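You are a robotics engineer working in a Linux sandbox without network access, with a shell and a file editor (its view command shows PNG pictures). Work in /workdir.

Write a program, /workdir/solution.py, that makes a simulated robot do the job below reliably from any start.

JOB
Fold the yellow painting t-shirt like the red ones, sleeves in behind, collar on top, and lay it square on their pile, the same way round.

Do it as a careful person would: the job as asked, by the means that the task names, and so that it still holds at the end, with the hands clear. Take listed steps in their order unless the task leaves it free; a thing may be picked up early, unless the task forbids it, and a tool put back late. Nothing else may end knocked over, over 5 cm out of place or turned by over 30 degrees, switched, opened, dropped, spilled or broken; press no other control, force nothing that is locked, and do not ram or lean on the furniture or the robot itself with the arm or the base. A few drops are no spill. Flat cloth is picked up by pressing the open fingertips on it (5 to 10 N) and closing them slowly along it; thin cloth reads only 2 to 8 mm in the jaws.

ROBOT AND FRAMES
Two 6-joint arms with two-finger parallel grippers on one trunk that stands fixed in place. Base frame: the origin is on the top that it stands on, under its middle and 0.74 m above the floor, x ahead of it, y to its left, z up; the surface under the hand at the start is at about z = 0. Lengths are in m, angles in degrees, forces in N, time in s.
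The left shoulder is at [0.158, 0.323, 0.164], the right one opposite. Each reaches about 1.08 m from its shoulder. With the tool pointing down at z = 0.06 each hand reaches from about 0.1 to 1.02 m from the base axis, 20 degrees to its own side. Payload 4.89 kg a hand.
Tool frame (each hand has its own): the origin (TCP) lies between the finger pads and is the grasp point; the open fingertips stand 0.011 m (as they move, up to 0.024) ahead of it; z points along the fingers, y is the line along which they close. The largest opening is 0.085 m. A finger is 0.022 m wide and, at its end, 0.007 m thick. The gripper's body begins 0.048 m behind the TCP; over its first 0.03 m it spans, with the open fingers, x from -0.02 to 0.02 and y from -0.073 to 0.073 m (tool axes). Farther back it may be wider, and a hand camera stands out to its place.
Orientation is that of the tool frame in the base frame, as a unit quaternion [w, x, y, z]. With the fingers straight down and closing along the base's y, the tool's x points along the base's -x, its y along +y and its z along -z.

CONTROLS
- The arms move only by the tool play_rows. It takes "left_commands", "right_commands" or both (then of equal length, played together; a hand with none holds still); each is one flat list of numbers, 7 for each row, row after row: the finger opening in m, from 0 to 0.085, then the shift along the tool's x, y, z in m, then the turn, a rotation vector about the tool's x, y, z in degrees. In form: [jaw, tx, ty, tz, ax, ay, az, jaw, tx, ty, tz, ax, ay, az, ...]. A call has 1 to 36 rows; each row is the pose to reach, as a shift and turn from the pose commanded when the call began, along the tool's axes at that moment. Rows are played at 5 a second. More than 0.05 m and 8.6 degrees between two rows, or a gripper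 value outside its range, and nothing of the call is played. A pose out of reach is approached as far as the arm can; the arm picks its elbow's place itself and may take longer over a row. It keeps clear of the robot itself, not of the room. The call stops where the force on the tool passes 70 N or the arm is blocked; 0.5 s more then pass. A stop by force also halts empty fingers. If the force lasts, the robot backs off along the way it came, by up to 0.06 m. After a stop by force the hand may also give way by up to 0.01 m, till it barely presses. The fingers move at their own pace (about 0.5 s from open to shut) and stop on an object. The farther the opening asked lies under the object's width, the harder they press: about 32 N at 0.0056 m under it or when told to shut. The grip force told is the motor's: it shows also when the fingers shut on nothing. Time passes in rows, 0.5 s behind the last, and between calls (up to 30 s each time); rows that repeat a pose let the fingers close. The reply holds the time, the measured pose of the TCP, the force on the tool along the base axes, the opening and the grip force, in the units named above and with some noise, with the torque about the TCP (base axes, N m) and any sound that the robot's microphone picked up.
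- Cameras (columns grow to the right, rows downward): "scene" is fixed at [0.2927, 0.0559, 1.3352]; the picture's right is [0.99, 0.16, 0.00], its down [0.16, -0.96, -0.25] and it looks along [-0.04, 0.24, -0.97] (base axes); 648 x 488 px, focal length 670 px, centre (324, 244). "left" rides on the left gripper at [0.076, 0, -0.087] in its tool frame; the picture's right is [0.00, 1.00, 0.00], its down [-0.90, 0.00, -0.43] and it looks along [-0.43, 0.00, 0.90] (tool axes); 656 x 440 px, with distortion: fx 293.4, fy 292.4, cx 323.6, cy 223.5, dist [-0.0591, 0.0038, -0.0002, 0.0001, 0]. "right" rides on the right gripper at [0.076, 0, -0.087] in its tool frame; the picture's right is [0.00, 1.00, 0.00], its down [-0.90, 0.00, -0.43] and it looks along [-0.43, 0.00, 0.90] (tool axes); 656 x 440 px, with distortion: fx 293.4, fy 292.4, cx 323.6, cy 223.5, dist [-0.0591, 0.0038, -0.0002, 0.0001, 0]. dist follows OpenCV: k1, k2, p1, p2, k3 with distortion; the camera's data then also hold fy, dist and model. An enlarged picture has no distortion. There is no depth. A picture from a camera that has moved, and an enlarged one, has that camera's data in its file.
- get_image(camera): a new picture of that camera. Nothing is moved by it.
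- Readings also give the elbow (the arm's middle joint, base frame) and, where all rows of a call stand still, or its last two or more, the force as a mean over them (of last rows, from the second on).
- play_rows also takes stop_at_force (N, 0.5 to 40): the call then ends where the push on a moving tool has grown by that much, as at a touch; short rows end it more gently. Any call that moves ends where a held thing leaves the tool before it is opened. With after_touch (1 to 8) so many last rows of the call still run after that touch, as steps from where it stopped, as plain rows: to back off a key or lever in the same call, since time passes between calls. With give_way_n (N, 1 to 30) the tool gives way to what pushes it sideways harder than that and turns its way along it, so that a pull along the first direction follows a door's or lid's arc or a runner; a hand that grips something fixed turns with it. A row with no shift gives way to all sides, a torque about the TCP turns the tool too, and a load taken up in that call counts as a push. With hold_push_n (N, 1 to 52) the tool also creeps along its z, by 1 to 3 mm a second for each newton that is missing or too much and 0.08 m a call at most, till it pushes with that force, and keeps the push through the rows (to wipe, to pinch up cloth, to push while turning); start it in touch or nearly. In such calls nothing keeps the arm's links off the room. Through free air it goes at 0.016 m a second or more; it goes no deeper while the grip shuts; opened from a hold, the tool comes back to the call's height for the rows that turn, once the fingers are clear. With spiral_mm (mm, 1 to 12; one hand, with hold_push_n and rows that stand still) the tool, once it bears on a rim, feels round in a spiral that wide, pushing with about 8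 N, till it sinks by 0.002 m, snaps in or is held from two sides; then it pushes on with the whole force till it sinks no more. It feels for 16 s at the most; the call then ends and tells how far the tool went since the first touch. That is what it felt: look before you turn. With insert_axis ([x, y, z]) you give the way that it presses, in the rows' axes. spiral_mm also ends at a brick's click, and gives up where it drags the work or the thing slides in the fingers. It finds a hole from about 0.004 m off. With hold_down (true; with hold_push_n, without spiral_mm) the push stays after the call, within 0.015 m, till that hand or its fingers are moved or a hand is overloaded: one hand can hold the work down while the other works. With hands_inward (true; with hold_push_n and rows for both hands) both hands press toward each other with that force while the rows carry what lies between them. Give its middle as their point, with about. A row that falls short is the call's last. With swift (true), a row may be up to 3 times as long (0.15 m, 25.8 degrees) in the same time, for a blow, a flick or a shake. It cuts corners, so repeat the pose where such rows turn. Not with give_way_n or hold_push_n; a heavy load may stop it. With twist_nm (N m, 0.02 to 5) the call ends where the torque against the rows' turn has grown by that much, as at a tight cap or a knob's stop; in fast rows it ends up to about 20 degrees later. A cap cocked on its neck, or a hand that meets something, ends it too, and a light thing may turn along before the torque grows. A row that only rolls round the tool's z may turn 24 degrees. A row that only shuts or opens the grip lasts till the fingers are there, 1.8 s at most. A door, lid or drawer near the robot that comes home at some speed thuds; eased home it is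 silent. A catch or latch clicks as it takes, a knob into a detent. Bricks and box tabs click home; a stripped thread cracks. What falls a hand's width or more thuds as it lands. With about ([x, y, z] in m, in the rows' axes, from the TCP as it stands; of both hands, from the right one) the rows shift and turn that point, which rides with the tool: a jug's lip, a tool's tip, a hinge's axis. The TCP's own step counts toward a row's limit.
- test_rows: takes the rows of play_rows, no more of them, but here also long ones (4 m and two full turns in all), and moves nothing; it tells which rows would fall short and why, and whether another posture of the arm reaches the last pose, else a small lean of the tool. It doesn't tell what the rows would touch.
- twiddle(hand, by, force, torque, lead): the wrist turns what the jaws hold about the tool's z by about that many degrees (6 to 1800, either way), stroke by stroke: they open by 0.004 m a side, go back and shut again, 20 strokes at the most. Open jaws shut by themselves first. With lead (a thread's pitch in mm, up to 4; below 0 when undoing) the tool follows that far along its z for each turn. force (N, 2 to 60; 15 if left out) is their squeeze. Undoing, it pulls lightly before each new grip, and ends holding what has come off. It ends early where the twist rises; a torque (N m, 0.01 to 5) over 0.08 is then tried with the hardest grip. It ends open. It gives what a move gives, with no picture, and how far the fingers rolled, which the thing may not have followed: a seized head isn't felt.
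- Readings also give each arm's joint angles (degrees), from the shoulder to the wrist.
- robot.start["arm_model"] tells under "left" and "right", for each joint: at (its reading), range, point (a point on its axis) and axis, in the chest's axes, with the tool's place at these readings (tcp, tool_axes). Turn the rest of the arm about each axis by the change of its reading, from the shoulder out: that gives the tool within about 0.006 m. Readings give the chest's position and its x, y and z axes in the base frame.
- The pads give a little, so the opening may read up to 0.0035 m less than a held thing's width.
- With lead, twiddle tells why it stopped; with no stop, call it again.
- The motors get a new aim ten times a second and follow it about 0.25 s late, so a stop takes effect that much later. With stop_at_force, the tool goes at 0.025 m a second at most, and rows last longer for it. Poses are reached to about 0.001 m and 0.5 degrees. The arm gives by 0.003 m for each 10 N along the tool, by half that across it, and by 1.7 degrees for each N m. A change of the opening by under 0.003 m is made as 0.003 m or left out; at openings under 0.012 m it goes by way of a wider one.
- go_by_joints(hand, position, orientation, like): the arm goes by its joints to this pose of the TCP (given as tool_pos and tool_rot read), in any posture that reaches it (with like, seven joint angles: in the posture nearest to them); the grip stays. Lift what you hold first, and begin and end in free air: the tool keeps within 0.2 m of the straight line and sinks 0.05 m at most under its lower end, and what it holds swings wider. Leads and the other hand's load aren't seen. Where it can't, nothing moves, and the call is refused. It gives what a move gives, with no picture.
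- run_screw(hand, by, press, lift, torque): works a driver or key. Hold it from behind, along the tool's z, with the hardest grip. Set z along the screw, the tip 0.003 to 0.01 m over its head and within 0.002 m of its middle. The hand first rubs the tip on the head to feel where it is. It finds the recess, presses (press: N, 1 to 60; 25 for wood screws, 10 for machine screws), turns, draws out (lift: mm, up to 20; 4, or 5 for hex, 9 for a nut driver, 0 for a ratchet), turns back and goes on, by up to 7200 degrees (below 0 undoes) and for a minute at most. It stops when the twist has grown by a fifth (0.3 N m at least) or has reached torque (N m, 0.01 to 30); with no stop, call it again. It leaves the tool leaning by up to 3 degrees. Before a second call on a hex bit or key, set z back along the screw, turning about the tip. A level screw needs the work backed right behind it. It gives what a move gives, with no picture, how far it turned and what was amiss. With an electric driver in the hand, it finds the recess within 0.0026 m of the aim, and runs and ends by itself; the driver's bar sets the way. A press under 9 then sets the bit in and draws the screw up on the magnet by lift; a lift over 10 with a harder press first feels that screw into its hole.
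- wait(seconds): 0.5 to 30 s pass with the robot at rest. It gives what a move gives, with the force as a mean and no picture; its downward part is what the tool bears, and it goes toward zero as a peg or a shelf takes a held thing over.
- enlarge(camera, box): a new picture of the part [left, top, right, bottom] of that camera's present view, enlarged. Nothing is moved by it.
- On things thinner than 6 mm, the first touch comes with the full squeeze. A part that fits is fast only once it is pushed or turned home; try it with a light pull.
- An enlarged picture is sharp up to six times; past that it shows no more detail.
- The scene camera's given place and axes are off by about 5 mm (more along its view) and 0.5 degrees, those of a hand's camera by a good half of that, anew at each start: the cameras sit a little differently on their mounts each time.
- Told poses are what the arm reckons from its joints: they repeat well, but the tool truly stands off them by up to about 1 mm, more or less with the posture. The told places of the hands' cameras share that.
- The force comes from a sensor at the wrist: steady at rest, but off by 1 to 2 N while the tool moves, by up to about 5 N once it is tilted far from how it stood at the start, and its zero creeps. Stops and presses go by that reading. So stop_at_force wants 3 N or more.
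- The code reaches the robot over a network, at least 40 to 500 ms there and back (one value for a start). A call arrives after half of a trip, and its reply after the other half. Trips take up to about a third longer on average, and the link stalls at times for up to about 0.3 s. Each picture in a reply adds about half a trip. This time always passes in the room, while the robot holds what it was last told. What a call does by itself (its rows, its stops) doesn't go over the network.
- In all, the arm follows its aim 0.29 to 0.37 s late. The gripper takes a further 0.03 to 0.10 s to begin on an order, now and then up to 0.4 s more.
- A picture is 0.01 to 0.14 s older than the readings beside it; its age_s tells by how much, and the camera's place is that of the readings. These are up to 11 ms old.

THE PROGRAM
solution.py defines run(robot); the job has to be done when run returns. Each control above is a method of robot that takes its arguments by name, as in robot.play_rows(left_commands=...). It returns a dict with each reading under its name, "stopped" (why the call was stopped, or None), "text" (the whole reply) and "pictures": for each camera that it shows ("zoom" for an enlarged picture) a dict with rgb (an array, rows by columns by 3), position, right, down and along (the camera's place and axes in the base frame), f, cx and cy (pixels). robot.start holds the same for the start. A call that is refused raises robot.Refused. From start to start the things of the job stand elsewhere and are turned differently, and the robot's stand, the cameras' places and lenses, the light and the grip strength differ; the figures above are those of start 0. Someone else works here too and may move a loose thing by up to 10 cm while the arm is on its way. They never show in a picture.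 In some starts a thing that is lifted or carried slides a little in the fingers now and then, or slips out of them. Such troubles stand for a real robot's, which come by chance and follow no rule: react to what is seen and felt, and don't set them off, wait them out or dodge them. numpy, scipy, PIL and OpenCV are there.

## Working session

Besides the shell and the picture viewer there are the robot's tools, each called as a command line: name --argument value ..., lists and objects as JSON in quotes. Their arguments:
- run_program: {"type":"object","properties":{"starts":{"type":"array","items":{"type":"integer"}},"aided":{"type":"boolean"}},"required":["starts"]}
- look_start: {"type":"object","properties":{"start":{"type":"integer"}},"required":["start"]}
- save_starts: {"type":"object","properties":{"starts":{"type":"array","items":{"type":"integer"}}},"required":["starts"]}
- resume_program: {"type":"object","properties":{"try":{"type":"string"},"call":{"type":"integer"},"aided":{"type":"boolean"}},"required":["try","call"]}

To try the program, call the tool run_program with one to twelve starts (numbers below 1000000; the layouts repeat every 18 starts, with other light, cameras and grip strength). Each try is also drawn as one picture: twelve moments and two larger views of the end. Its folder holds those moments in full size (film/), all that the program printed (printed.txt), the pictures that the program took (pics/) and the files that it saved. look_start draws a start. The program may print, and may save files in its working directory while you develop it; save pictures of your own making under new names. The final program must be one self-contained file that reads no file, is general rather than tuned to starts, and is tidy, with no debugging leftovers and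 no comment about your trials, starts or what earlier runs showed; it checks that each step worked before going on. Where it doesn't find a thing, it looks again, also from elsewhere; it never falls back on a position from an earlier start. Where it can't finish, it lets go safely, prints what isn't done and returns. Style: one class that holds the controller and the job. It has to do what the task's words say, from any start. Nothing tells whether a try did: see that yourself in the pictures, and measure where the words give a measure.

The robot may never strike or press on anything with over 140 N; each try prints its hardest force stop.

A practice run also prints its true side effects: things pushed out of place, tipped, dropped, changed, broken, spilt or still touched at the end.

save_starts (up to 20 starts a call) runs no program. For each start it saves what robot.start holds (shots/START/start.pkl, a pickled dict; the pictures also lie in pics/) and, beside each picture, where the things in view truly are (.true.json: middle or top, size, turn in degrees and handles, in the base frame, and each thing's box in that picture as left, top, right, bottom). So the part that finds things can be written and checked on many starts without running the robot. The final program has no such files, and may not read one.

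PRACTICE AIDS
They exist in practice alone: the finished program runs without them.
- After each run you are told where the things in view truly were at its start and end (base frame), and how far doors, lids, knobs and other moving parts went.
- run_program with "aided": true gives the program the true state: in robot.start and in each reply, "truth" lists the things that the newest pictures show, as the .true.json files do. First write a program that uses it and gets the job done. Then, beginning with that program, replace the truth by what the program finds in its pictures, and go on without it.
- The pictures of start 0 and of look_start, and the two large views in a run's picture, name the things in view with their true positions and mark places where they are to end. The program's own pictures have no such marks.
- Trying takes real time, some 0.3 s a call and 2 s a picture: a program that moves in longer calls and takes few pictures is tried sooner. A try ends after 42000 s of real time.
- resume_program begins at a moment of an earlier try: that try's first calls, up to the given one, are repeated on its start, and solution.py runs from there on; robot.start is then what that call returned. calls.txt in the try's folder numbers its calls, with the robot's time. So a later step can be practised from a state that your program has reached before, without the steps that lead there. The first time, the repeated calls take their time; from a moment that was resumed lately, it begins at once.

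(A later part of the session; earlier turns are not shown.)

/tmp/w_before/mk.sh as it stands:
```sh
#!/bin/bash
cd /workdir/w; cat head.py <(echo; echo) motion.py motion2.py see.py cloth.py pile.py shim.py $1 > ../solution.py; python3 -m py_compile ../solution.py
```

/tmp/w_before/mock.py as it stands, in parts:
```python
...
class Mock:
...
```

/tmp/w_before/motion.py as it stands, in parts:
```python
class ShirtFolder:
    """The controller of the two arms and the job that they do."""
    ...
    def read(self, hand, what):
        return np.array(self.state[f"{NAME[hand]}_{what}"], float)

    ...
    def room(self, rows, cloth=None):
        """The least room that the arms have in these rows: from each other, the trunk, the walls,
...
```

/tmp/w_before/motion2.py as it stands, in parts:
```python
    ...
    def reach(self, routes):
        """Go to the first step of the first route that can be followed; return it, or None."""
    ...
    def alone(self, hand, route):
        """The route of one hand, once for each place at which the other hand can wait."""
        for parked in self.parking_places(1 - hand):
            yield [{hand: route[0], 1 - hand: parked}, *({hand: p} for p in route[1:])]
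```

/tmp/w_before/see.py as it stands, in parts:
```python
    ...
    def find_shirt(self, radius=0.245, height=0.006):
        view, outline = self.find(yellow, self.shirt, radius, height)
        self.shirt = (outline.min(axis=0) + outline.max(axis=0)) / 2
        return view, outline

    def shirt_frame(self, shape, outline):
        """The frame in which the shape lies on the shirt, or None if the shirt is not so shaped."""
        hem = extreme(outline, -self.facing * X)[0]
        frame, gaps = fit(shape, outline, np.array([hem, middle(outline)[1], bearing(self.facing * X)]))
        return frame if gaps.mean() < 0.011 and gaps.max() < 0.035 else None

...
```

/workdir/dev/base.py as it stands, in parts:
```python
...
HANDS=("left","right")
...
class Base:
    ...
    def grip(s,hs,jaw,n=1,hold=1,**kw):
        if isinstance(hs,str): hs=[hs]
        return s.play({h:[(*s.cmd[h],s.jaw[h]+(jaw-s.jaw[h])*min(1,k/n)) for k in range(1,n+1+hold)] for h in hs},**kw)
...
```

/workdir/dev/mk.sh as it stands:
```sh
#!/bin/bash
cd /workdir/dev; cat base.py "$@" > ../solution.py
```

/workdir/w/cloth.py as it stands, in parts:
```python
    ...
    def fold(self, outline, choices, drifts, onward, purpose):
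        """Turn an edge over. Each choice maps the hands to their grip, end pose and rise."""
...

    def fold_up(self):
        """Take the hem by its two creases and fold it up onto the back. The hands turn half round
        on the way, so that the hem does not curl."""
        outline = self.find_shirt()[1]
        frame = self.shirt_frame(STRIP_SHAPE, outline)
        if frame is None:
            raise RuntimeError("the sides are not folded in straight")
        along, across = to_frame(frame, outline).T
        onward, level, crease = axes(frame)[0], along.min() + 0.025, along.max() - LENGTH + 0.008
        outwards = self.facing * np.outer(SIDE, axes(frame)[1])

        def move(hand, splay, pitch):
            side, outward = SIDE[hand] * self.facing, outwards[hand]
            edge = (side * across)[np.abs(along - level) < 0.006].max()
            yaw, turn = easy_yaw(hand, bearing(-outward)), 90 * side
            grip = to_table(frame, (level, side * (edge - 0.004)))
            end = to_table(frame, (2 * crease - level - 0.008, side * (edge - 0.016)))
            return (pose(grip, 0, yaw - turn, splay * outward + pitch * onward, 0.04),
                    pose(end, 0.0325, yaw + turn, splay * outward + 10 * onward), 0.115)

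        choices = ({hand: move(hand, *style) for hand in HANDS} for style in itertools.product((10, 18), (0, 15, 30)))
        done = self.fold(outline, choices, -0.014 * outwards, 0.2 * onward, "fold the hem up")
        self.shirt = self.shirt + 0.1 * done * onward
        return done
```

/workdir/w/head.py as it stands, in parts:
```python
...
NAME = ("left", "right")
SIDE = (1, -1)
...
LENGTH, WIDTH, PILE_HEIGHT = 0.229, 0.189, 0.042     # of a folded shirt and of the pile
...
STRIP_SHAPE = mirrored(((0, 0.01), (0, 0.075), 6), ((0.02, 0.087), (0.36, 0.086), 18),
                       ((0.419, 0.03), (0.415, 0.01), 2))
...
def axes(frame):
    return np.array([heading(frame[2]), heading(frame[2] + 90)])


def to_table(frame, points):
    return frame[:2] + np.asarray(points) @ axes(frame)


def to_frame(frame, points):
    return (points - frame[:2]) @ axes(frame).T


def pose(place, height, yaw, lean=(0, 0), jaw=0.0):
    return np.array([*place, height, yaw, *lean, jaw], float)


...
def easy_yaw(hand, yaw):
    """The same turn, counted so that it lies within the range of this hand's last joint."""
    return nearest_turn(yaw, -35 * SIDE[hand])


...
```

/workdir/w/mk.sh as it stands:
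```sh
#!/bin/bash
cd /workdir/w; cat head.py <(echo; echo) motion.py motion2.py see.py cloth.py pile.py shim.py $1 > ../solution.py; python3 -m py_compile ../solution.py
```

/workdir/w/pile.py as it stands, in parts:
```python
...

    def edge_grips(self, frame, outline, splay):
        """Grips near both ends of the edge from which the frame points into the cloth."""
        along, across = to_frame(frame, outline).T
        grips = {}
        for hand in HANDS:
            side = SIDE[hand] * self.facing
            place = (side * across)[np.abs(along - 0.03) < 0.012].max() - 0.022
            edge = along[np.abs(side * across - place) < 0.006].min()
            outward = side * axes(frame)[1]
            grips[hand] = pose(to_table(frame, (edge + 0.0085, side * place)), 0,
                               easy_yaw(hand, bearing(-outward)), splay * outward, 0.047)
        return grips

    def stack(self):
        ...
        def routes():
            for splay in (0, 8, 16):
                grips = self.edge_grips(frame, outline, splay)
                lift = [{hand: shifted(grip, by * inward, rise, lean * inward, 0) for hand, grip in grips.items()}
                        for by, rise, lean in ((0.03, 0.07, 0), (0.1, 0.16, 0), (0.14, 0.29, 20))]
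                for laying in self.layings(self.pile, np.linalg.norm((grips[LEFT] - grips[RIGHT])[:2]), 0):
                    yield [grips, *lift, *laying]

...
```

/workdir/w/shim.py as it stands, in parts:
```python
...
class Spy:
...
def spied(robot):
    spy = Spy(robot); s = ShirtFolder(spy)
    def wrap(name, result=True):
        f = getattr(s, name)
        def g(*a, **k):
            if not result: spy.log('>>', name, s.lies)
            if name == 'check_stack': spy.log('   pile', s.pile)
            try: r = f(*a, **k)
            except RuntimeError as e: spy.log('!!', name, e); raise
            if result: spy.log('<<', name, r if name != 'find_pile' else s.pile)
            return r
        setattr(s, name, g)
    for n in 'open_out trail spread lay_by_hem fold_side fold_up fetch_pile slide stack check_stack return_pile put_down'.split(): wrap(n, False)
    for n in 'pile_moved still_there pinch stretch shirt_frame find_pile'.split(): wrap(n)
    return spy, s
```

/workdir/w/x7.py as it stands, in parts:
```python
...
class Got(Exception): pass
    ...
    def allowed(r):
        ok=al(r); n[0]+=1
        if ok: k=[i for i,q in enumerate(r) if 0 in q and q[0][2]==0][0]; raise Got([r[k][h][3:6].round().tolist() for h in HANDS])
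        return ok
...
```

View /tmp/m.png

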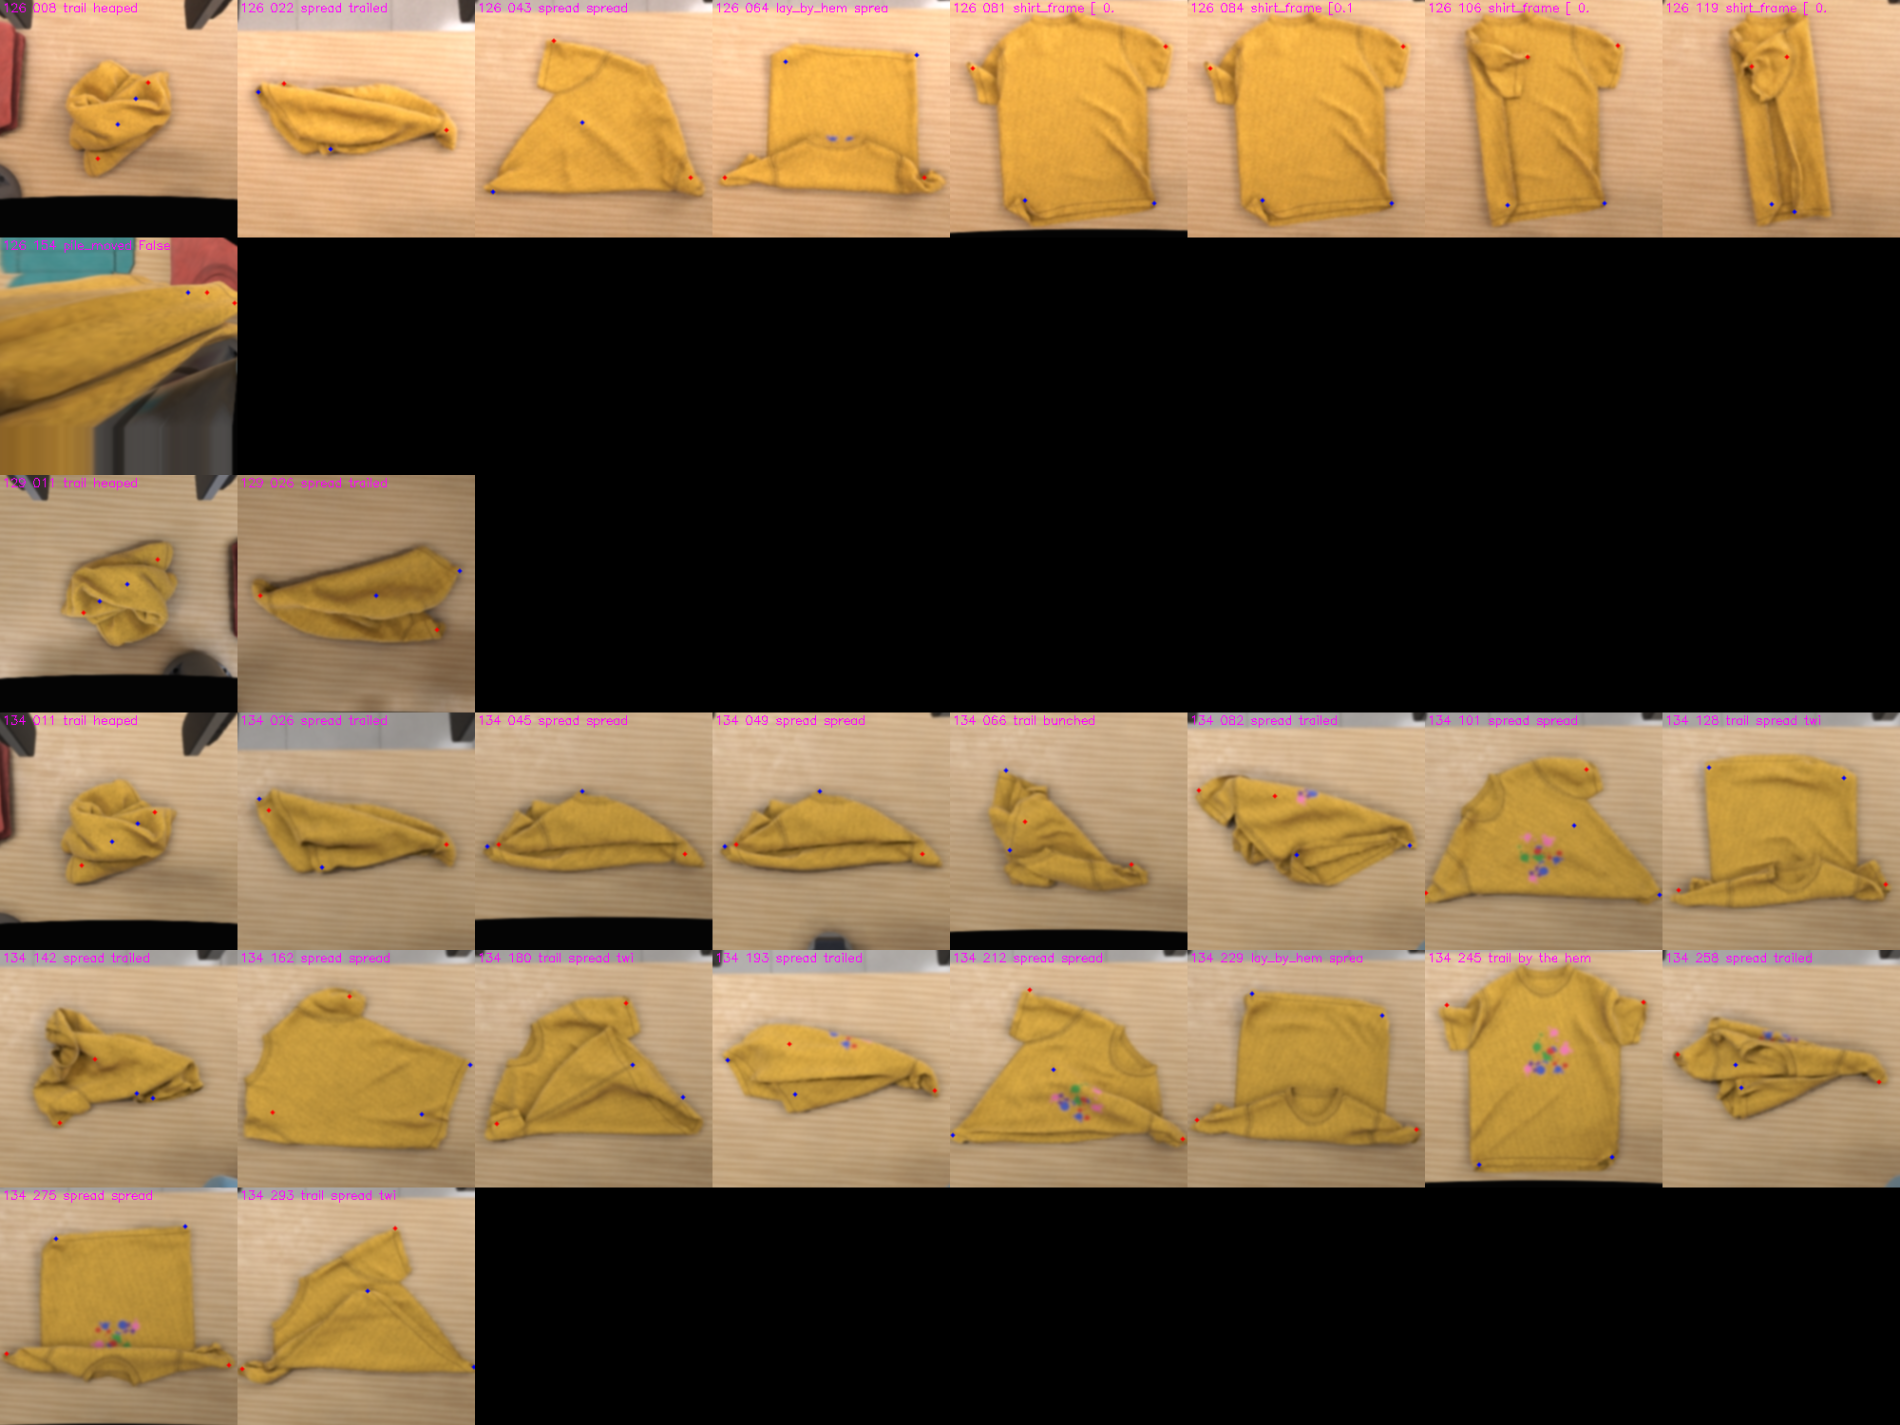

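```bash
cd /workdir/w; cat p1.py; for r in /workdir/runs/0[12]*; do if grep -q ">> fold_up" $r/log.txt 2>/dev/null; then echo -n "${r##*/} "; awk '/>> fold_up/{f=1} f&&/pinch (True|False)/{print prev2; print "      " prev; getline; print "      " $0; exit} {prev2=prev; prev=$0}' $r/log.txt | sed -E 's/\[ *[0-9.]+\| *[0-9]+\| *[0-9]+\]//; s/ +/ /g' | cut -c1-150; fi; done
```

```text
import re,glob,sys,collections,numpy as np
rx=re.compile(r'([lr])\[([-0-9. ]+)\] F\[([-0-9., ]+)\] w([0-9.]+)'); T=collections.defaultdict(list)
for f in sorted(sum((glob.glob('/workdir/runs/%s_*/log.txt'%r) for r in sys.argv[1:]),[])):
    L=open(f).read().split('\n')
    for i,l in enumerate(L):
        if '<< pinch' in l or '!! pinch' in l:
            j=max(k for k in range(i) if 'still_there' in L[k]); act=next(x for x in L[j::-1] if '>>' in x).split('>> ')[1].split()[0]
            R=[{m[0]:(float(m[1].split()[2]),float(m[2].split(',')[2]),float(m[3])) for m in rx.findall(x)} for x in L[j+1:i]]
            for h in R[-1]:
                s=[r[h] for r in R if h in r]; T[act].append((s[1][0],s[1][1],len(s)-3,s[-2][0],s[-2][1],*s[-1],'True' in l))
for k,v in T.items():
    v=np.array(v,float); low=(v[:,2]>0)&(v[:,1]<4); print(k,len(v),'ok',int(v[:,-1].sum()),'lowered',low.sum(),'raised',((v[:,2]>0)&~low).sum(),'touch z',np.percentile(v[:,0],[0,10,50,90,100]),'F',np.percentile(v[:,1],[0,10,50,90,100]).round(1),'endF',np.percentile(v[:,6],[0,10,50,90,100]).round(1),'w',np.percentile(v[:,7],[0,10,50,90,100]).round(4))
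    print('   lowered:',' '.join('%.3f/%.0f>%.3f/%.0f>%.3f/%.0f/w%.0f'%(*r[[0,1,3,4,5,6]],1000*r[7]) for r in v[low][:14]))
022_start11  rows 4 l[0.657 0.076 0.026] F[0.1, 1.0, 5.0] w0.0403 r[ 0.662 -0.059 0.027] F[0.0, -0.6, 4.9] w0.0403 
 rows 6 l[0.649 0.075 0.028] F[1.8, 0.2, 4.8] w0.0036 r[ 0.653 -0.059 0.029] F[1.3, -0.4, 1.9] w0.0032 
 rows 13 l[0.263 0.073 0.052] F[0.5, 0.2, -0.5] w0.0032 r[ 0.262 -0.062 0.053] F[1.3, -0.7, -1.6] w0.0029 
022_start3  rows 4 l[0.657 0.054 0.026] F[-0.3, 0.3, 7.6] w0.0408 r[ 0.661 -0.083 0.027] F[-0.3, -0.4, 5.6] w0.0408 
 rows 6 l[0.649 0.053 0.028] F[2.1, 0.4, 4.9] w0.004 r[ 0.653 -0.083 0.029] F[1.3, 0.2, 4.2] w0.0036 
 rows 13 l[0.266 0.049 0.052] F[-0.6, 0.7, 1.9] w0.004 r[ 0.265 -0.087 0.052] F[0.8, -0.5, -1.1] w0.0036 
023_start18  rows 4 l[ 0.487 -0.055 0.026] F[-1.1, 1.5, 7.7] w0.0403 
 rows 6 l[ 0.487 -0.055 0.028] F[-0.4, -0.6, 5.6] w0.0027 
 rows 36 l[ 0.339 -0.03 0.24 ] F[0.4, 0.7, 0.1] w0.0027 
023_start19  rows 4 l[ 0.46 -0.056 0.027] F[-1.7, 2.3, 9.4] w0.041 
 rows 6 l[ 0.461 -0.057 0.029] F[-1.7, -0.7, 6.9] w0.003 
 rows 36 l[ 0.34 -0.097 0.178] F[-0.9, 0.7, -0.9] w0.0027 
023_start41  rows 4 l[ 0.506 -0.054 0.026] F[-1.5, 0.4, 9.4] w0.0404 
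 rows 6 l[ 0.506 -0.054 0.028] F[-0.1, -1.3, 7.1] w0.0036 
 rows 36 l[ 0.339 -0.032 0.238] F[-0.2, -0.5, 0.1] w0.0032 
023_start61  rows 4 r[0.285 0.094 0.026] F[-0.1, -0.1, 7.0] w0.04 
 rows 6 r[0.286 0.094 0.028] F[0.8, 1.1, 5.6] w0.0029 
 rows 36 r[0.339 0.029 0.239] F[0.1, -0.4, 0.1] w0.0023 
023_start71  rows 4 l[ 0.49 -0.043 0.026] F[0.3, 0.0, 7.0] w0.0404 
 rows 6 l[ 0.491 -0.043 0.028] F[0.9, -1.9, 6.8] w0.0024 
 rows 36 l[ 0.339 -0.03 0.239] F[0.4, 0.2, -0.1] w0.0024 
025_start108 025_start109  rows 4 l[0.103 0.06 0.025] F[-0.5, -0.2, 8.6] w0.0409 r[ 0.11 -0.056 0.027] F[1.4, -0.6, 9.3] w0.0412 
 rows 6 l[0.111 0.061 0.027] F[-2.0, -1.7, 6.0] w0.0036 r[ 0.118 -0.054 0.029] F[-1.9, 0.9, 8.6] w0.0028 
 rows 13 l[0.467 0.11 0.052] F[-0.7, -2.2, 0.4] w0.0031 r[ 0.49 -0.005 0.052] F[0.0, 0.6, 0.2] w0.0025 
025_start110  rows 4 l[0.118 0.057 0.026] F[0.4, 2.1, 8.9] w0.0404 r[ 0.118 -0.071 0.026] F[1.8, -0.7, 9.7] w0.04 
 rows 6 l[0.127 0.056 0.028] F[-1.9, -0.5, 6.5] w0.0027 r[ 0.126 -0.07 0.028] F[-1.2, -0.5, 7.2] w0.0027 
 rows 13 l[0.504 0.071 0.052] F[-0.9, -0.5, -0.2] w0.0027 r[ 0.513 -0.058 0.053] F[0.8, 0.4, 0.8] w0.0027 
025_start112  rows 4 l[0.142 0.058 0.028] F[2.0, 1.9, 14.2] w0.0425 r[ 0.134 -0.072 0.028] F[1.8, -1.6, 11.2] w0.0421 
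 rows 6 l[0.15 0.058 0.031] F[-3.4, -0.2, 15.5] w0.005 r[ 0.141 -0.071 0.03 ] F[-3.0, 0.1, 11.6] w0.0022 
 rows 12 l[0.466 0.098 0.052] F[0.0, 0.7, 1.5] w0.0029 r[ 0.505 -0.028 0.052] F[-2.1, 1.5, 0.0] w0.0014 
025_start114  rows 4 l[0.126 0.101 0.031] F[-0.1, 0.1, 6.1] w0.0408 r[ 0.117 -0.008 0.03 ] F[-1.7, -0.2, 3.8] w0.04 stopped in row 4 (left hand): the force on the 
 rows 6 l[0.134 0.101 0.033] F[-1.5, 0.2, 4.4] w0.0044 r[ 0.126 -0.008 0.032] F[-1.5, -0.2, 0.8] w0.002 
 rows 10 l[0.467 0.091 0.046] F[-1.7, -0.6, -2.3] w0.0028 r[ 0.469 -0.018 0.048] F[-0.6, -1.9, 0.1] w0.002 
028_start0 028_start1 028_start3 029_start126  rows 4 l[0.11 0.079 0.028] F[0.8, 0.4, 0.8] w0.0405 r[ 0.131 -0.078 0.027] F[0.0, 0.0, 0.3] w0.0405 
 rows 6 l[0.111 0.065 0.028] F[0.7, 1.1, 2.2] w0.0044 r[ 0.129 -0.064 0.028] F[0.2, -0.7, 3.2] w0.0037 
 rows 24 l[0.5 0.117 0.055] F[0.6, 0.7, 0.9] w0.0039 r[ 0.517 -0.017 0.057] F[-0.1, 0.6, -0.5] w0.0037 
029_start127  rows 4 l[0.128 0.075 0.027] F[0.1, 0.5, 0.5] w0.04 r[ 0.137 -0.087 0.028] F[0.4, -0.4, -0.2] w0.0397 
 rows 6 l[0.129 0.062 0.027] F[-0.4, 1.4, 2.4] w0.0024 r[ 0.136 -0.073 0.029] F[0.5, -1.5, 3.7] w0.0035 
 rows 24 l[0.493 0.084 0.056] F[-0.2, 0.0, 1.3] w0.0024 r[ 0.5 -0.054 0.056] F[0.4, -0.3, -0.4] w0.0035 
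029_start131  rows 4 l[0.123 0.094 0.027] F[-0.4, -0.2, 1.5] w0.0403 r[ 0.145 -0.073 0.027] F[0.5, -0.2, 0.0] w0.0403 
 rows 6 l[0.125 0.081 0.03 ] F[-1.0, 2.8, 9.6] w0.0043 r[ 0.145 -0.059 0.028] F[0.6, -1.5, 6.4] w0.0047 
 rows 24 l[0.462 0.127 0.056] F[-0.9, 0.9, 0.3] w0.0037 r[ 0.481 -0.016 0.056] F[0.0, -0.4, 0.0] w0.0043 
029_start135  rows 4 l[0.122 0.097 0.027] F[-0.4, -0.4, 0.1] w0.0403 r[ 0.145 -0.069 0.028] F[-0.3, 0.1, 0.8] w0.0403 
 rows 6 l[0.124 0.083 0.028] F[-0.6, 1.6, 6.2] w0.0043 r[ 0.144 -0.055 0.029] F[-0.1, -2.5, 8.9] w0.0075 
 rows 24 l[0.473 0.132 0.056] F[-0.7, -1.2, 0.0] w0.0041 r[ 0.491 -0.01 0.055] F[-1.3, -0.4, 0.5] w0.0043 
```

```bash
cd /workdir/w; ./mk.sh x5.py; cat t9.py x7.py mock.py | head -80; cat > t10.py <<'E'
from h1 import *
from mock import Mock
for st in range(18):
    s=ShirtFolder(Mock(st,[]))
    if s.facing<0: print(st,'mirror',round(s.edge,3)); continue
    out=[]
    for half,splay in ((0.055,0),(0.072,0),(0.072,10),(0.072,20),(0.09,0),(0.09,10)):
        best=None
        for x in np.arange(0.2,0.05,-0.0025):
            rows=np.array([[pose((x,SIDE[h]*half),0,easy_yaw(h,-90*SIDE[h]),splay*SIDE[h]*Y,0.04) for h in HANDS]])
            if s.room(rows)<0: break
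            best=x
        out.append('%.3f(%s)'%(best,'wall' if s.room(rows)==-1 else 'gap') if best else None)
    print(st,round(s.edge,3),out)
E
python3 t10.py
```

```text
from mock import *
G=runpy.run_path('/workdir/solution.py'); os.makedirs('/tmp/t9_'+sys.argv[1],exist_ok=True); os.chdir('/tmp/t9_'+sys.argv[1]); open('res.txt','w'); G['run'](Mock(int(sys.argv[1]),[])); print(open('res.txt').read())
exec(open('/workdir/w/shapes.py').read())
class Got(Exception): pass
def run(robot):
    spy,s=spied(robot); s.look(WORK_SPOT,0.245); f=s.facing; al=s.allowed; n=[0]
    def allowed(r):
        ok=al(r); n[0]+=1
        if ok: k=[i for i,q in enumerate(r) if 0 in q and q[0][2]==0][0]; raise Got([r[k][h][3:6].round().tolist() for h in HANDS])
        return ok
    s.allowed=allowed
    for hem in ((0.095,0.11,0.125,0.14) if f>0 else (0.64,0.66,0.68)):
      for y,a in ((0,0),(0.04,-6),(-0.03,9)):
        out=[]
        for P,act in ((FLATP,lambda:s.fold_side(1)),(HALFP,lambda:s.fold_side(-1)),(STRIPP,s.fold_up)):
            o=dense(to_table(np.array([hem,y,a+90-90*f]),P)); s.find_shirt=lambda *a:(None,o); n[0]=0
            try: act()
            except Got as g: out.append('%d %s'%(n[0],str(g).replace('.0','').replace(' ','')))
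            except RuntimeError as e: out.append('%d NO'%n[0])
        print(hem,y,a,' | '.join(out),file=open('res.txt','a'))
# kinematic stand-in: python3 mock.py start  (pictures are drawn from simple polygons)
import sys,os,runpy,copy; sys.path.insert(0,'/workdir/w')
from util import *
from scipy.spatial.transform import Rotation as Rot
class Refused(Exception): pass
class Mock:
    Refused=Refused
    def __init__(s,i,things):
        s.start=start(i); s.t=0; s.things=things; s.P={}; s.w={}
        for h in('left','right'): s.P[h]=np.array(s.start[h+'_tool_pos']),Rot.from_quat(np.roll(s.start[h+'_tool_rot'],-1)).as_matrix(); s.w[h]=0.085
    def rep(s):
        r={'stopped':None,'text':'','t':s.t}
        for h,(p,R) in s.P.items():
            r[h+'_tool_pos']=np.round(p,4).tolist(); r[h+'_tool_rot']=np.roll(Rot.from_matrix(R).as_quat(),1).tolist(); r[h+'_wrist_force']=[0,0,7 if p[2]<0.028 else 0]; r[h+'_width']=round(max(0.005,s.w[h]),3)
        return r
    def play_rows(s,**k):
        for h in s.P:
            if h+'_commands' in k:
                rows=np.reshape(k[h+'_commands'],(-1,7)); p0,R0=s.P[h]; n=len(rows); assert n<=36
                for r in rows:
                    p,R=p0+R0@r[1:4],R0@Rot.from_rotvec(np.radians(r[4:])).as_matrix()
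                    assert np.linalg.norm(p-s.P[h][0])<=0.05 and np.degrees(Rot.from_matrix(R.T@s.P[h][1]).magnitude())<=8.6 and 0<=r[0]<=0.085
                    s.P[h]=p,R; s.w[h]=r[0]
        s.t+=0.7+0.2*n; return s.rep()
    def get_image(s,camera):
        p,R=s.P[camera]; C=np.array([[0,1,0],[-0.9018,0,-0.4322],[-0.4322,0,0.9018]])@R.T
        pic=dict(position=p+R@[0.076,0,-0.087],right=C[0],down=C[1],along=C[2],f=293.,cx=328,cy=220); im=np.full((440,656,3),(200,170,135),np.uint8)
        v,u=np.indices((440,656)); ray=np.dstack([(u-327.5)/293,(v-219.5)/293,u*0+1.])@C; ray[...,2]=np.minimum(ray[...,2],-1e-3)
        for col,z,poly in (s.things() if callable(s.things) else s.things):
            top=cv2.fillPoly(np.zeros((2000,1000),np.uint8),[np.round((poly+[0.1,1])*1000).astype(np.int32)],1)
            q=((pic['position']+ray*((z-pic['position'][2])/ray[...,2:]))[...,:2]+[0.1,1])*1000
            im[cv2.remap(top,np.clip(q,-5,3000).astype(np.float32),None,cv2.INTER_NEAREST)>0]=col
        pic['rgb']=im; return {'pictures':{camera:pic}}
    def enlarge(s,camera,box): return {'pictures':{'zoom':s.get_image(camera)['pictures'][camera]}}
    def test_rows(s,**k): return {'text':''}
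def pile_polys(G,f):
    S=G['PILE_SHAPE']; n=len(S)//2; poly=np.vstack([S[:n],S[n:][::-1]]); a=np.radians(np.arange(-80,81,10))
    ring=np.vstack([np.c_[np.cos(a),np.sin(a)]*0.05,np.c_[np.cos(a),np.sin(a)][::-1]*0.047])+[-0.092,0]
    return [((190,80,80),0.034,G['to_table'](f,poly)),((150,60,60),0.034,G['to_table'](f,ring))]
0 0.572 ['0.077(gap)', '0.062(gap)', '0.050(gap)', '0.142(gap)', '0.050(gap)', '0.050(gap)']
1 0.52 ['0.077(gap)', '0.062(gap)', '0.050(gap)', '0.145(gap)', '0.050(gap)', '0.050(gap)']
2 0.572 ['0.077(gap)', '0.062(gap)', '0.050(gap)', '0.145(gap)', '0.050(gap)', '0.050(gap)']
3 mirror 0.726
4 0.574 ['0.077(gap)', '0.062(gap)', '0.050(gap)', '0.145(gap)', '0.050(gap)', '0.050(gap)']
5 0.566 ['0.077(gap)', '0.062(gap)', '0.050(gap)', '0.145(gap)', '0.050(gap)', '0.050(gap)']
6 0.568 ['0.077(gap)', '0.062(gap)', '0.050(gap)', '0.145(gap)', '0.050(gap)', '0.050(gap)']
7 mirror 0.728
8 0.568 ['0.077(gap)', '0.062(gap)', '0.050(gap)', '0.145(gap)', '0.050(gap)', '0.050(gap)']
9 0.568 ['0.077(gap)', '0.062(gap)', '0.050(gap)', '0.145(gap)', '0.050(gap)', '0.050(gap)']
10 0.52 ['0.077(gap)', '0.062(gap)', '0.050(gap)', '0.145(gap)', '0.050(gap)', '0.050(gap)']
11 mirror 0.734
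12 0.518 ['0.077(gap)', '0.062(gap)', '0.050(gap)', '0.145(gap)', '0.050(gap)', '0.050(gap)']
13 0.566 ['0.077(gap)', '0.062(gap)', '0.050(gap)', '0.145(gap)', '0.050(gap)', '0.050(gap)']
14 0.522 ['0.077(gap)', '0.062(gap)', '0.050(gap)', '0.145(gap)', '0.050(gap)', '0.050(gap)']
15 0.57 ['0.077(gap)', '0.062(gap)', '0.050(gap)', '0.145(gap)', '0.050(gap)', '0.050(gap)']
16 0.57 ['0.077(gap)', '0.062(gap)', '0.050(gap)', '0.145(gap)', '0.050(gap)', '0.050(gap)']
17 0.52 ['0.077(gap)', '0.062(gap)', '0.050(gap)', '0.145(gap)', '0.050(gap)', '0.050(gap)']
```

```bash
cd /workdir/runs; for r in 026_start1 027_start1 028_start1; do echo $r; cat $r/res.txt 2>/dev/null | cut -c1-170; done; grep -A4 ">> fold_up" 025_start108/log.txt | cut -c1-200 | head; grep test 027_start1/log.txt | cut -c18-170 | sort | uniq -c | sort -rn | head -8; cat /workdir/w/x8.py
```

```text
026_start1
027_start1
028_start1
0.095 0 0 1 [[-180,0,0],[180,0,0]] | 1 [[-180,0,-0],[180,0,-0]] | 1 [[-180,0,10],[180,-0,-10]]
0.095 0.04 -6 1 [[-185,0,-0],[175,0,-0]] | 1 [[-186,0,-0],[174,0,-0]] | 1 [[-186,1,10],[174,-1,-10]]
0.095 -0.03 9 1 [[-170,0,0],[190,0,0]] | 1 [[-171,0,0],[189,0,0]] | 1 [[-171,-2,10],[189,2,-10]]
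0.11 0 0 1 [[-180,0,0],[180,0,0]] | 1 [[-180,0,0],[180,0,0]] | 1 [[-180,0,10],[180,-0,-10]]
0.11 0.04 -6 1 [[-185,0,-0],[175,0,-0]] | 1 [[-186,0,-0],[174,0,-0]] | 1 [[-186,1,10],[174,-1,-10]]
0.11 -0.03 9 1 [[-170,0,0],[190,0,0]] | 1 [[-171,0,0],[189,0,0]] | 1 [[-171,-2,10],[189,2,-10]]
0.125 0 0 1 [[-180,0,0],[180,0,0]] | 1 [[-180,0,0],[180,0,0]] | 1 [[-180,0,10],[180,-0,-10]]
0.125 0.04 -6 1 [[-185,0,-0],[175,0,-0]] | 1 [[-186,0,-0],[174,0,-0]] | 1 [[-186,1,10],[174,-1,-10]]
0.125 -0.03 9 1 [[-170,0,0],[190,0,0]] | 1 [[-171,0,0],[189,0,0]] | 1 [[-171,-2,10],[189,2,-10]]
0.14 0 0 1 [[-180,0,0],[180,0,0]] | 1 [[-180,0,-0],[180,0,-0]] | 1 [[-180,0,10],[180,-0,-10]]
0.14 0.04 -6 1 [[-185,0,-0],[175,0,-0]] | 1 [[-6,0,-0],[174,0,-0]] | 1 [[-186,1,10],[174,-1,-10]]
0.14 -0.03 9 1 [[-170,0,0],[10,0,0]] | 1 [[-171,0,0],[189,0,0]] | 1 [[-171,-2,10],[189,2,-10]]
[171.7|1984| 87] >> fold_up by the hem
[177.5|1996| 89] rows 25 l[ 0.368 -0.022  0.483] F[-0.2, 0.6, 0.2] w0.0848 r[ 0.42  -0.42   0.224] F[-1.0, 0.6, -0.2] w0.03  
[177.5|1997| 90] get_image left
[177.5|1997| 90]     own [[0.117, -0.023, 0.011], [0.142, 0.01, 0.006], [0.426, 0.06, 0.007], [0.423, 0.078, 0.035]] neck [0.526, 0.045, 0.002] open 0.52 top 0.047
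[177.5|1997| 90] << shirt_frame [ 0.1   -0.011  9.321]
import re
def run(robot):
    spy,s=spied(robot)
    for h in HANDS:
        s.reach(s.alone(h,[pose((0.36,SIDE[h]*0.15),0.16,-90*SIDE[h],jaw=0.04)]))
        for yaw in (60,90,120,-80):
          for z in (0.01,0.08):
            out=[]
            for x in (0.17,0.2,0.23,0.26,0.29):
                lo,hi=0.1,0.4; P=lambda y:pose((x,SIDE[h]*y),z,-yaw*SIDE[h],jaw=0.04)
                for _ in range(6):
                    m=(lo+hi)/2
                    if s.allowed([{h:P(0.1)},{h:P(m)}]): lo=m
                    else: hi=m
                ym=next((y for y in np.arange(0.1,0.4,0.005) if not s.within_reach([{h:P(y)}])),0.4)
                r=s.at.copy(); r[h]=P(lo)
                out.append('%.3f/%.3f/%d'%(lo,ym-0.005,s.keep_off_wall(r[None],0)[0,h,4]))
            print(NAME[h],yaw,z,*out,file=open('res.txt','a'))grep: 027_start1/log.txt: No such file or directory
```

```bash
cd /workdir/w; cp cloth.py old/cloth_v2.py; python3 - <<'E'
import re
s=open('cloth.py').read()
i=s.index('    def fold_up(self):')
s=s[:i]+'''    def fold_up(self):
        """Take the hem next to its two creases and fold it up onto the back."""
        outline = self.find_shirt()[1]
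        frame = self.shirt_frame(STRIP_SHAPE, outline)
        if frame is None:
            raise RuntimeError("the sides are not folded in straight")
        onward, crease = axes(frame)[0], to_frame(frame, outline)[:, 0].max() - LENGTH + 0.014
        inset, jaw, drift = self.variant

        def move(grip):
            along, across = to_frame(frame, grip[:2])
            end = to_table(frame, (2 * crease - along - drift - 0.004, across))
            return grip, pose(end, 0.03, grip[3], grip[4:6] + 20 * onward), 0.115

        choices = ({hand: move(grip) for hand, grip in self.edge_grips(frame, outline, inset, splay, jaw).items()}
                   for splay in (0, 8))
        done = self.fold(outline, choices, [drift * onward] * 2, 0.5 * onward, "fold the hem up")
        self.shirt = self.shirt + 0.1 * done * onward
        return done
'''
open('cloth.py','w').write(s)
p=open('pile.py').read()
p=p.replace('def edge_grips(self, frame, outline, splay):','def edge_grips(self, frame, outline, inset, splay, jaw):').replace('.max() - 0.022\n','.max() - inset\n').replace('(edge + 0.0085, side * place)','(edge + jaw / 2 - 0.015, side * place)').replace('splay * outward, 0.047)','splay * outward, jaw)').replace('self.edge_grips(frame, outline, splay)','self.edge_grips(frame, outline, 0.022, splay, 0.047)')
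open('pile.py','w').write(p)
h=open('shim.py').read()
h=h.replace("spy = Spy(robot); s = ShirtFolder(spy)\n","spy = Spy(robot); s = ShirtFolder(spy); s.variant = (0.014, 0.047, 0.012)\n")
open('shim.py','w').write(h)
E
./mk.sh x7.py; python3 t9.py 1 | awk -F'|' '{print substr($1,1,16), $3}'; python3 t9.py 0 | awk -F'|' '{print substr($1,1,16), $3}'; python3 t9.py 3 | awk -F'|' '{print substr($1,1,16), $3}'; sed -n '/>> fold_up/,$p' /workdir/runs/025_start108/log.txt | cut -c1-200 | tail -5
```

```text
0.095 0 0 1 [[-1  1 [[-90,0,0],[90,-0,-0]]
0.095 0.04 -6 1   1 [[-96,0,0],[84,-0,-0]]
0.095 -0.03 9 1   1 [[-81,-0,0],[99,0,-0]]
0.11 0 0 1 [[-18  1 [[-90,0,0],[90,-0,-0]]
0.11 0.04 -6 1 [  1 [[-96,0,0],[84,-0,-0]]
0.11 -0.03 9 1 [  1 [[-81,-0,0],[99,0,-0]]
0.125 0 0 1 [[-1  1 [[-90,0,0],[90,-0,-0]]
0.125 0.04 -6 1   1 [[-96,0,0],[84,-0,-0]]
0.125 -0.03 9 1   1 [[-81,-0,0],[99,0,-0]]
0.14 0 0 1 [[-18  1 [[-90,0,0],[90,-0,-0]]
0.14 0.04 -6 1 [  1 [[-96,0,0],[84,-0,-0]]
0.14 -0.03 9 1 [  1 [[-81,-0,0],[99,0,-0]]
 
0.095 0 0 1 [[-1  1 [[-90,0,0],[90,-0,-0]]
0.095 0.04 -6 1   1 [[-96,0,0],[84,-0,-0]]
0.095 -0.03 9 1   1 [[-81,-0,0],[99,0,-0]]
0.11 0 0 1 [[-18  1 [[-90,0,0],[90,-0,-0]]
0.11 0.04 -6 1 [  1 [[-96,0,0],[84,-0,-0]]
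0.11 -0.03 9 1 [  1 [[-81,-0,0],[99,0,-0]]
0.125 0 0 1 [[-1  1 [[-90,0,0],[90,-0,-0]]
0.125 0.04 -6 1   1 [[-96,0,0],[84,-0,-0]]
0.125 -0.03 9 1   1 [[-81,-0,0],[99,0,-0]]
0.14 0 0 1 [[-18  1 [[-90,0,0],[90,-0,-0]]
0.14 0.04 -6 1 [  1 [[-96,0,0],[84,-0,-0]]
0.14 -0.03 9 1 [  1 [[-81,-0,0],[99,0,-0]]
 
0.64 0 0 1 [[-18  1 [[-90,0,0],[90,-0,-0]]
0.64 0.04 -6 1 [  1 [[-96,0,0],[84,-0,-0]]
0.64 -0.03 9 1 [  0 NO
0.66 0 0 1 [[-18  1 [[-90,0,0],[90,-0,-0]]
0.66 0.04 -6 1 [  1 [[-96,0,0],[84,-0,-0]]
0.66 -0.03 9 1 [  1 [[-81,-0,0],[99,0,-0]]
0.68 0 0 1 [[-18  1 [[-90,0,0],[90,-0,-0]]
0.68 0.04 -6 1 [  1 [[-96,0,0],[84,-0,-0]]
0.68 -0.03 9 1 [  0 NO
 
[177.5|1998| 93] test left hand would fall short: row 4 (row 4: the arm would meet the robot's body; short by 0.034 m and 0.0 degrees; another posture o
[177.5|1998| 94] test left hand would fall short: row 6 (row 6: the arm would meet the robot's body; short by 0.034 m and 0.0 degrees; another posture o
[177.5|1999| 95] test left hand would fall short: row 4 (row 4: the arm would meet the robot's body; short by 0.029 m and 0.0 degrees; another posture o
[177.5|1999| 96] test left hand would fall short: row 6 (row 6: the arm would meet the robot's body; short by 0.029 m and 0.0 degrees; another posture o
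[177.5|1999| 96] !! fold_up the arms find no way to fold the hem up
```

```bash
cd /workdir/runs/029_start127; ls; ls film; python3 -c "
import cv2,glob,numpy as np
f=sorted(glob.glob('film/*'))
a=[cv2.resize(cv2.imread(p),(640,480)) for p in (f[8],f[-2],f[-1])]
cv2.imwrite('/tmp/m.png',np.hstack(a))"; sed -n '/>> fold_up/,$p' /workdir/runs/025_start108/log.txt | grep test | cut -c18-130
```

```text
calls.txt
film
film.png
log.txt
pics
printed.txt
solution.py
00_0s.png
01_14s.png
02_39s.png
03_52s.png
04_71s.png
05_95s.png
06_114s.png
07_135s.png
08_159s.png
09_178s.png
10_215s.png
11_249s.png
test left hand would fall short: row 4 (row 4: the arm would meet the robot's body; short by 0.036 m and 0.0 degr
test left hand would fall short: row 6 (row 6: the arm would meet the robot's body; short by 0.036 m and 0.0 degr
test left hand would fall short: row 4 (row 4: the arm would meet the robot's body; short by 0.034 m and 0.0 degr
test left hand would fall short: row 6 (row 6: the arm would meet the robot's body; short by 0.034 m and 0.0 degr
test left hand would fall short: row 4 (row 4: the arm would meet the robot's body; short by 0.029 m and 0.0 degr
test left hand would fall short: row 6 (row 6: the arm would meet the robot's body; short by 0.029 m and 0.0 degr
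```

View /tmp/m.png

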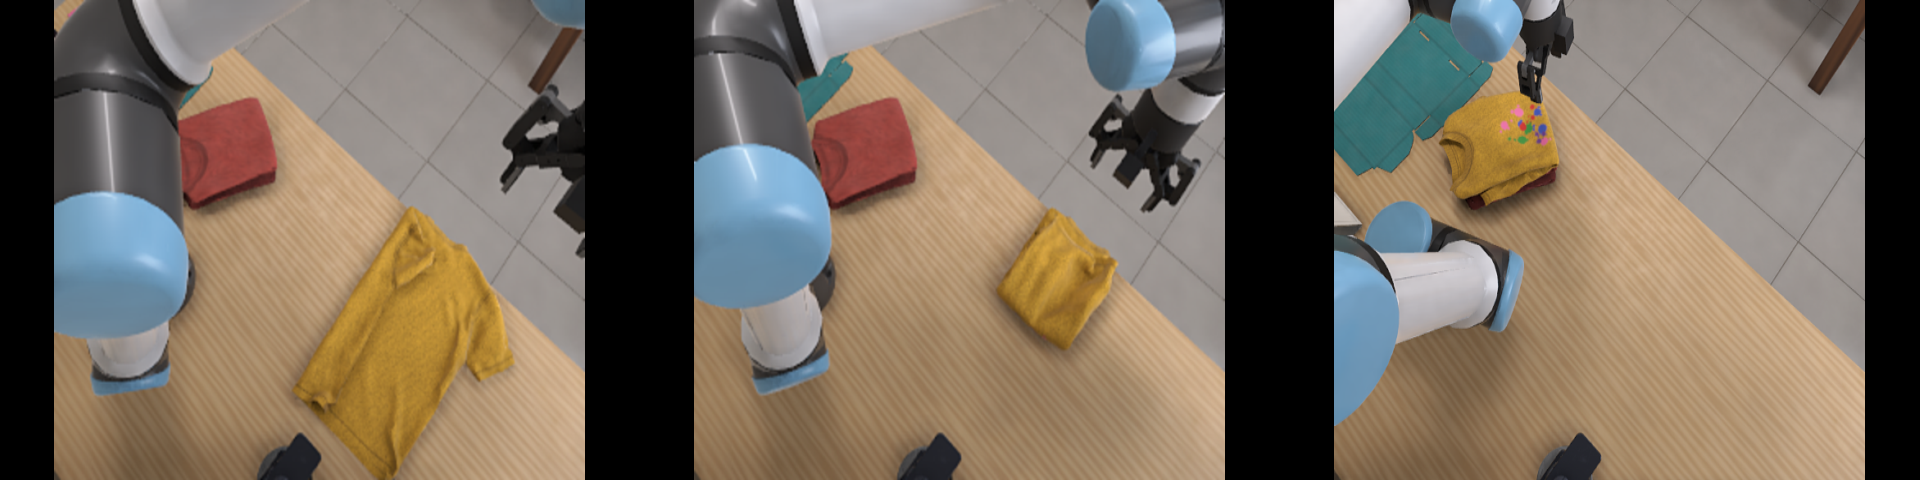

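```bash
cd /workdir/w; cat > x9.py <<'E'
def run(robot):
    spy,s=spied(robot)
    for h in HANDS:
        s.reach(s.alone(h,[pose((0.25,SIDE[h]*0.07),0.13,-90*SIDE[h],jaw=0.047)]))
        for z,pitch in ((0,0),(0,6),(0.13,0),(0.13,15)):
            out=[]
            for y in (0.02,0.05,0.08,0.11):
                lo,hi=0.03,0.16; P=lambda x:pose((x,SIDE[h]*y),z,-90*SIDE[h],(pitch,0),jaw=0.047)
                for _ in range(5):
                    m=(lo+hi)/2
                    if s.allowed([{h:P(0.2)},{h:P(m)}]): hi=m
                    else: lo=m
                out.append('%.3f'%hi)
            print(NAME[h],z,pitch,*out,file=open('res.txt','a'))
E
./mk.sh x9.py
```

```text
(no output)
```

run_program --starts '[1]' --aided true

```text
start 1: the program ran to its end; ended at 37 s after 164 calls; force stops 0; side effects: none; picture: runs/031_start1/film.png
truly, at the start (base frame, m): painting t-shirt middle [0.223, 0.215, 0.026], its own corners (two of the hem, then the upper outer ends) [[0.209, 0.227, 0.001], [0.222, 0.161, 0.001], [0.231, 0.12, 0.005], [0.185, 0.306, 0.001]], the middle of its top edge [0.186, 0.106, 0.001], 24% lying open; folded red t-shirt middle [0.325, 0.494, 0.031], turned 61.0 degrees; folded red t-shirt middle [0.316, 0.491, 0.01], turned 58.0 degrees; teal box left front ear middle [0.42, 0.672, 0.002], turned to -0.0 degrees (shut 90.0, open 0.0); teal box left side middle [0.332, 0.672, 0.002], turned to 0.0 degrees (shut 90.0, open 0.0)
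truly, at the end (base frame, m): painting t-shirt middle [0.223, 0.215, 0.026], its own corners (two of the hem, then the upper outer ends) [[0.209, 0.227, 0.001], [0.222, 0.161, 0.001], [0.231, 0.12, 0.005], [0.185, 0.306, 0.001]], the middle of its top edge [0.186, 0.106, 0.001], 24% lying open; folded red t-shirt middle [0.325, 0.494, 0.031], turned 61.0 degrees; folded red t-shirt middle [0.316, 0.491, 0.01], turned 58.0 degrees; teal box left front ear middle [0.42, 0.672, 0.002], turned to -0.0 degrees (shut 90.0, open 0.0); teal box left side middle [0.332, 0.672, 0.002], turned to 0.0 degrees (shut 90.0, open 0.0); teal box left back ear middle [0.247, 0.672, 0.002], turned to 0.0 degrees (shut 90.0, open 0.0); teal box left lid wing middle [0.163, 0.682, 0.002], turned to 0.0 degrees (shut 90.0, open 0.0); teal box front wall middle [0.417, 0.795, 0.002], turned to -0.0 degrees (shut 90.0, open 0.0); teal box wall top middle [0.442, 0.795, 0.002], turned to -0.0 degrees (shut 90.0, open 0.0); teal box inner wall middle [0.467, 0.795, 0.002], turned to 0.0 degrees (shut 90.0, open 0.0); teal box middle [0.332, 0.795, 0.002], turned 90.0 degrees
truly, parts that move: teal box left front ear turns from 90 (shut) to 0 (open) degrees: -0 at the start, -0 to -0 on the way, -0 at the end; teal box left side turns from 90 (shut) to 0 (open) degrees: 0 at the start, 0 to 0 on the way, 0 at the end; teal box left back ear turns from 90 (shut) to 0 (open) degrees: 0 at the start, 0 to 0 on the way, 0 at the end; teal box left lid wing turns from 90 (shut) to 0 (open) degrees: 0 at the start, 0 to 0 on the way, 0 at the end; teal box front wall turns from 90 (shut) to 0 (open) degrees: -0 at the start, -0 to -0 on the way, -0 at the end; teal box wall top turns from 90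 (shut) to 0 (open) degrees: -0 at the start, -0 to -0 on the way, -0 at the end; teal box inner wall turns from 90 (shut) to 0 (open) degrees: 0 at the start, 0 to 0 on the way, 0 at the end
```

```bash
cat /workdir/runs/031_start1/res.txt; grep test /workdir/runs/031_start1/log.txt | cut -c18-100 | sed -E 's/[0-9.]+//g' | sort | uniq -c
```

```text
left 0 0 0.107 0.091 0.034 0.034
left 0 6 0.091 0.071 0.034 0.034
left 0.13 0 0.054 0.034 0.034 0.034
left 0.13 15 0.034 0.034 0.034 0.034
right 0 0 0.107 0.091 0.034 0.034
right 0 6 0.091 0.071 0.034 0.034
right 0.13 0 0.054 0.034 0.034 0.034
right 0.13 15 0.034 0.034 0.034 0.034
     12 test left hand would fall short: row  (row : the arm would meet the robot's body;
     12 test right hand would fall short: row  (row : the arm would meet the robot's body
```

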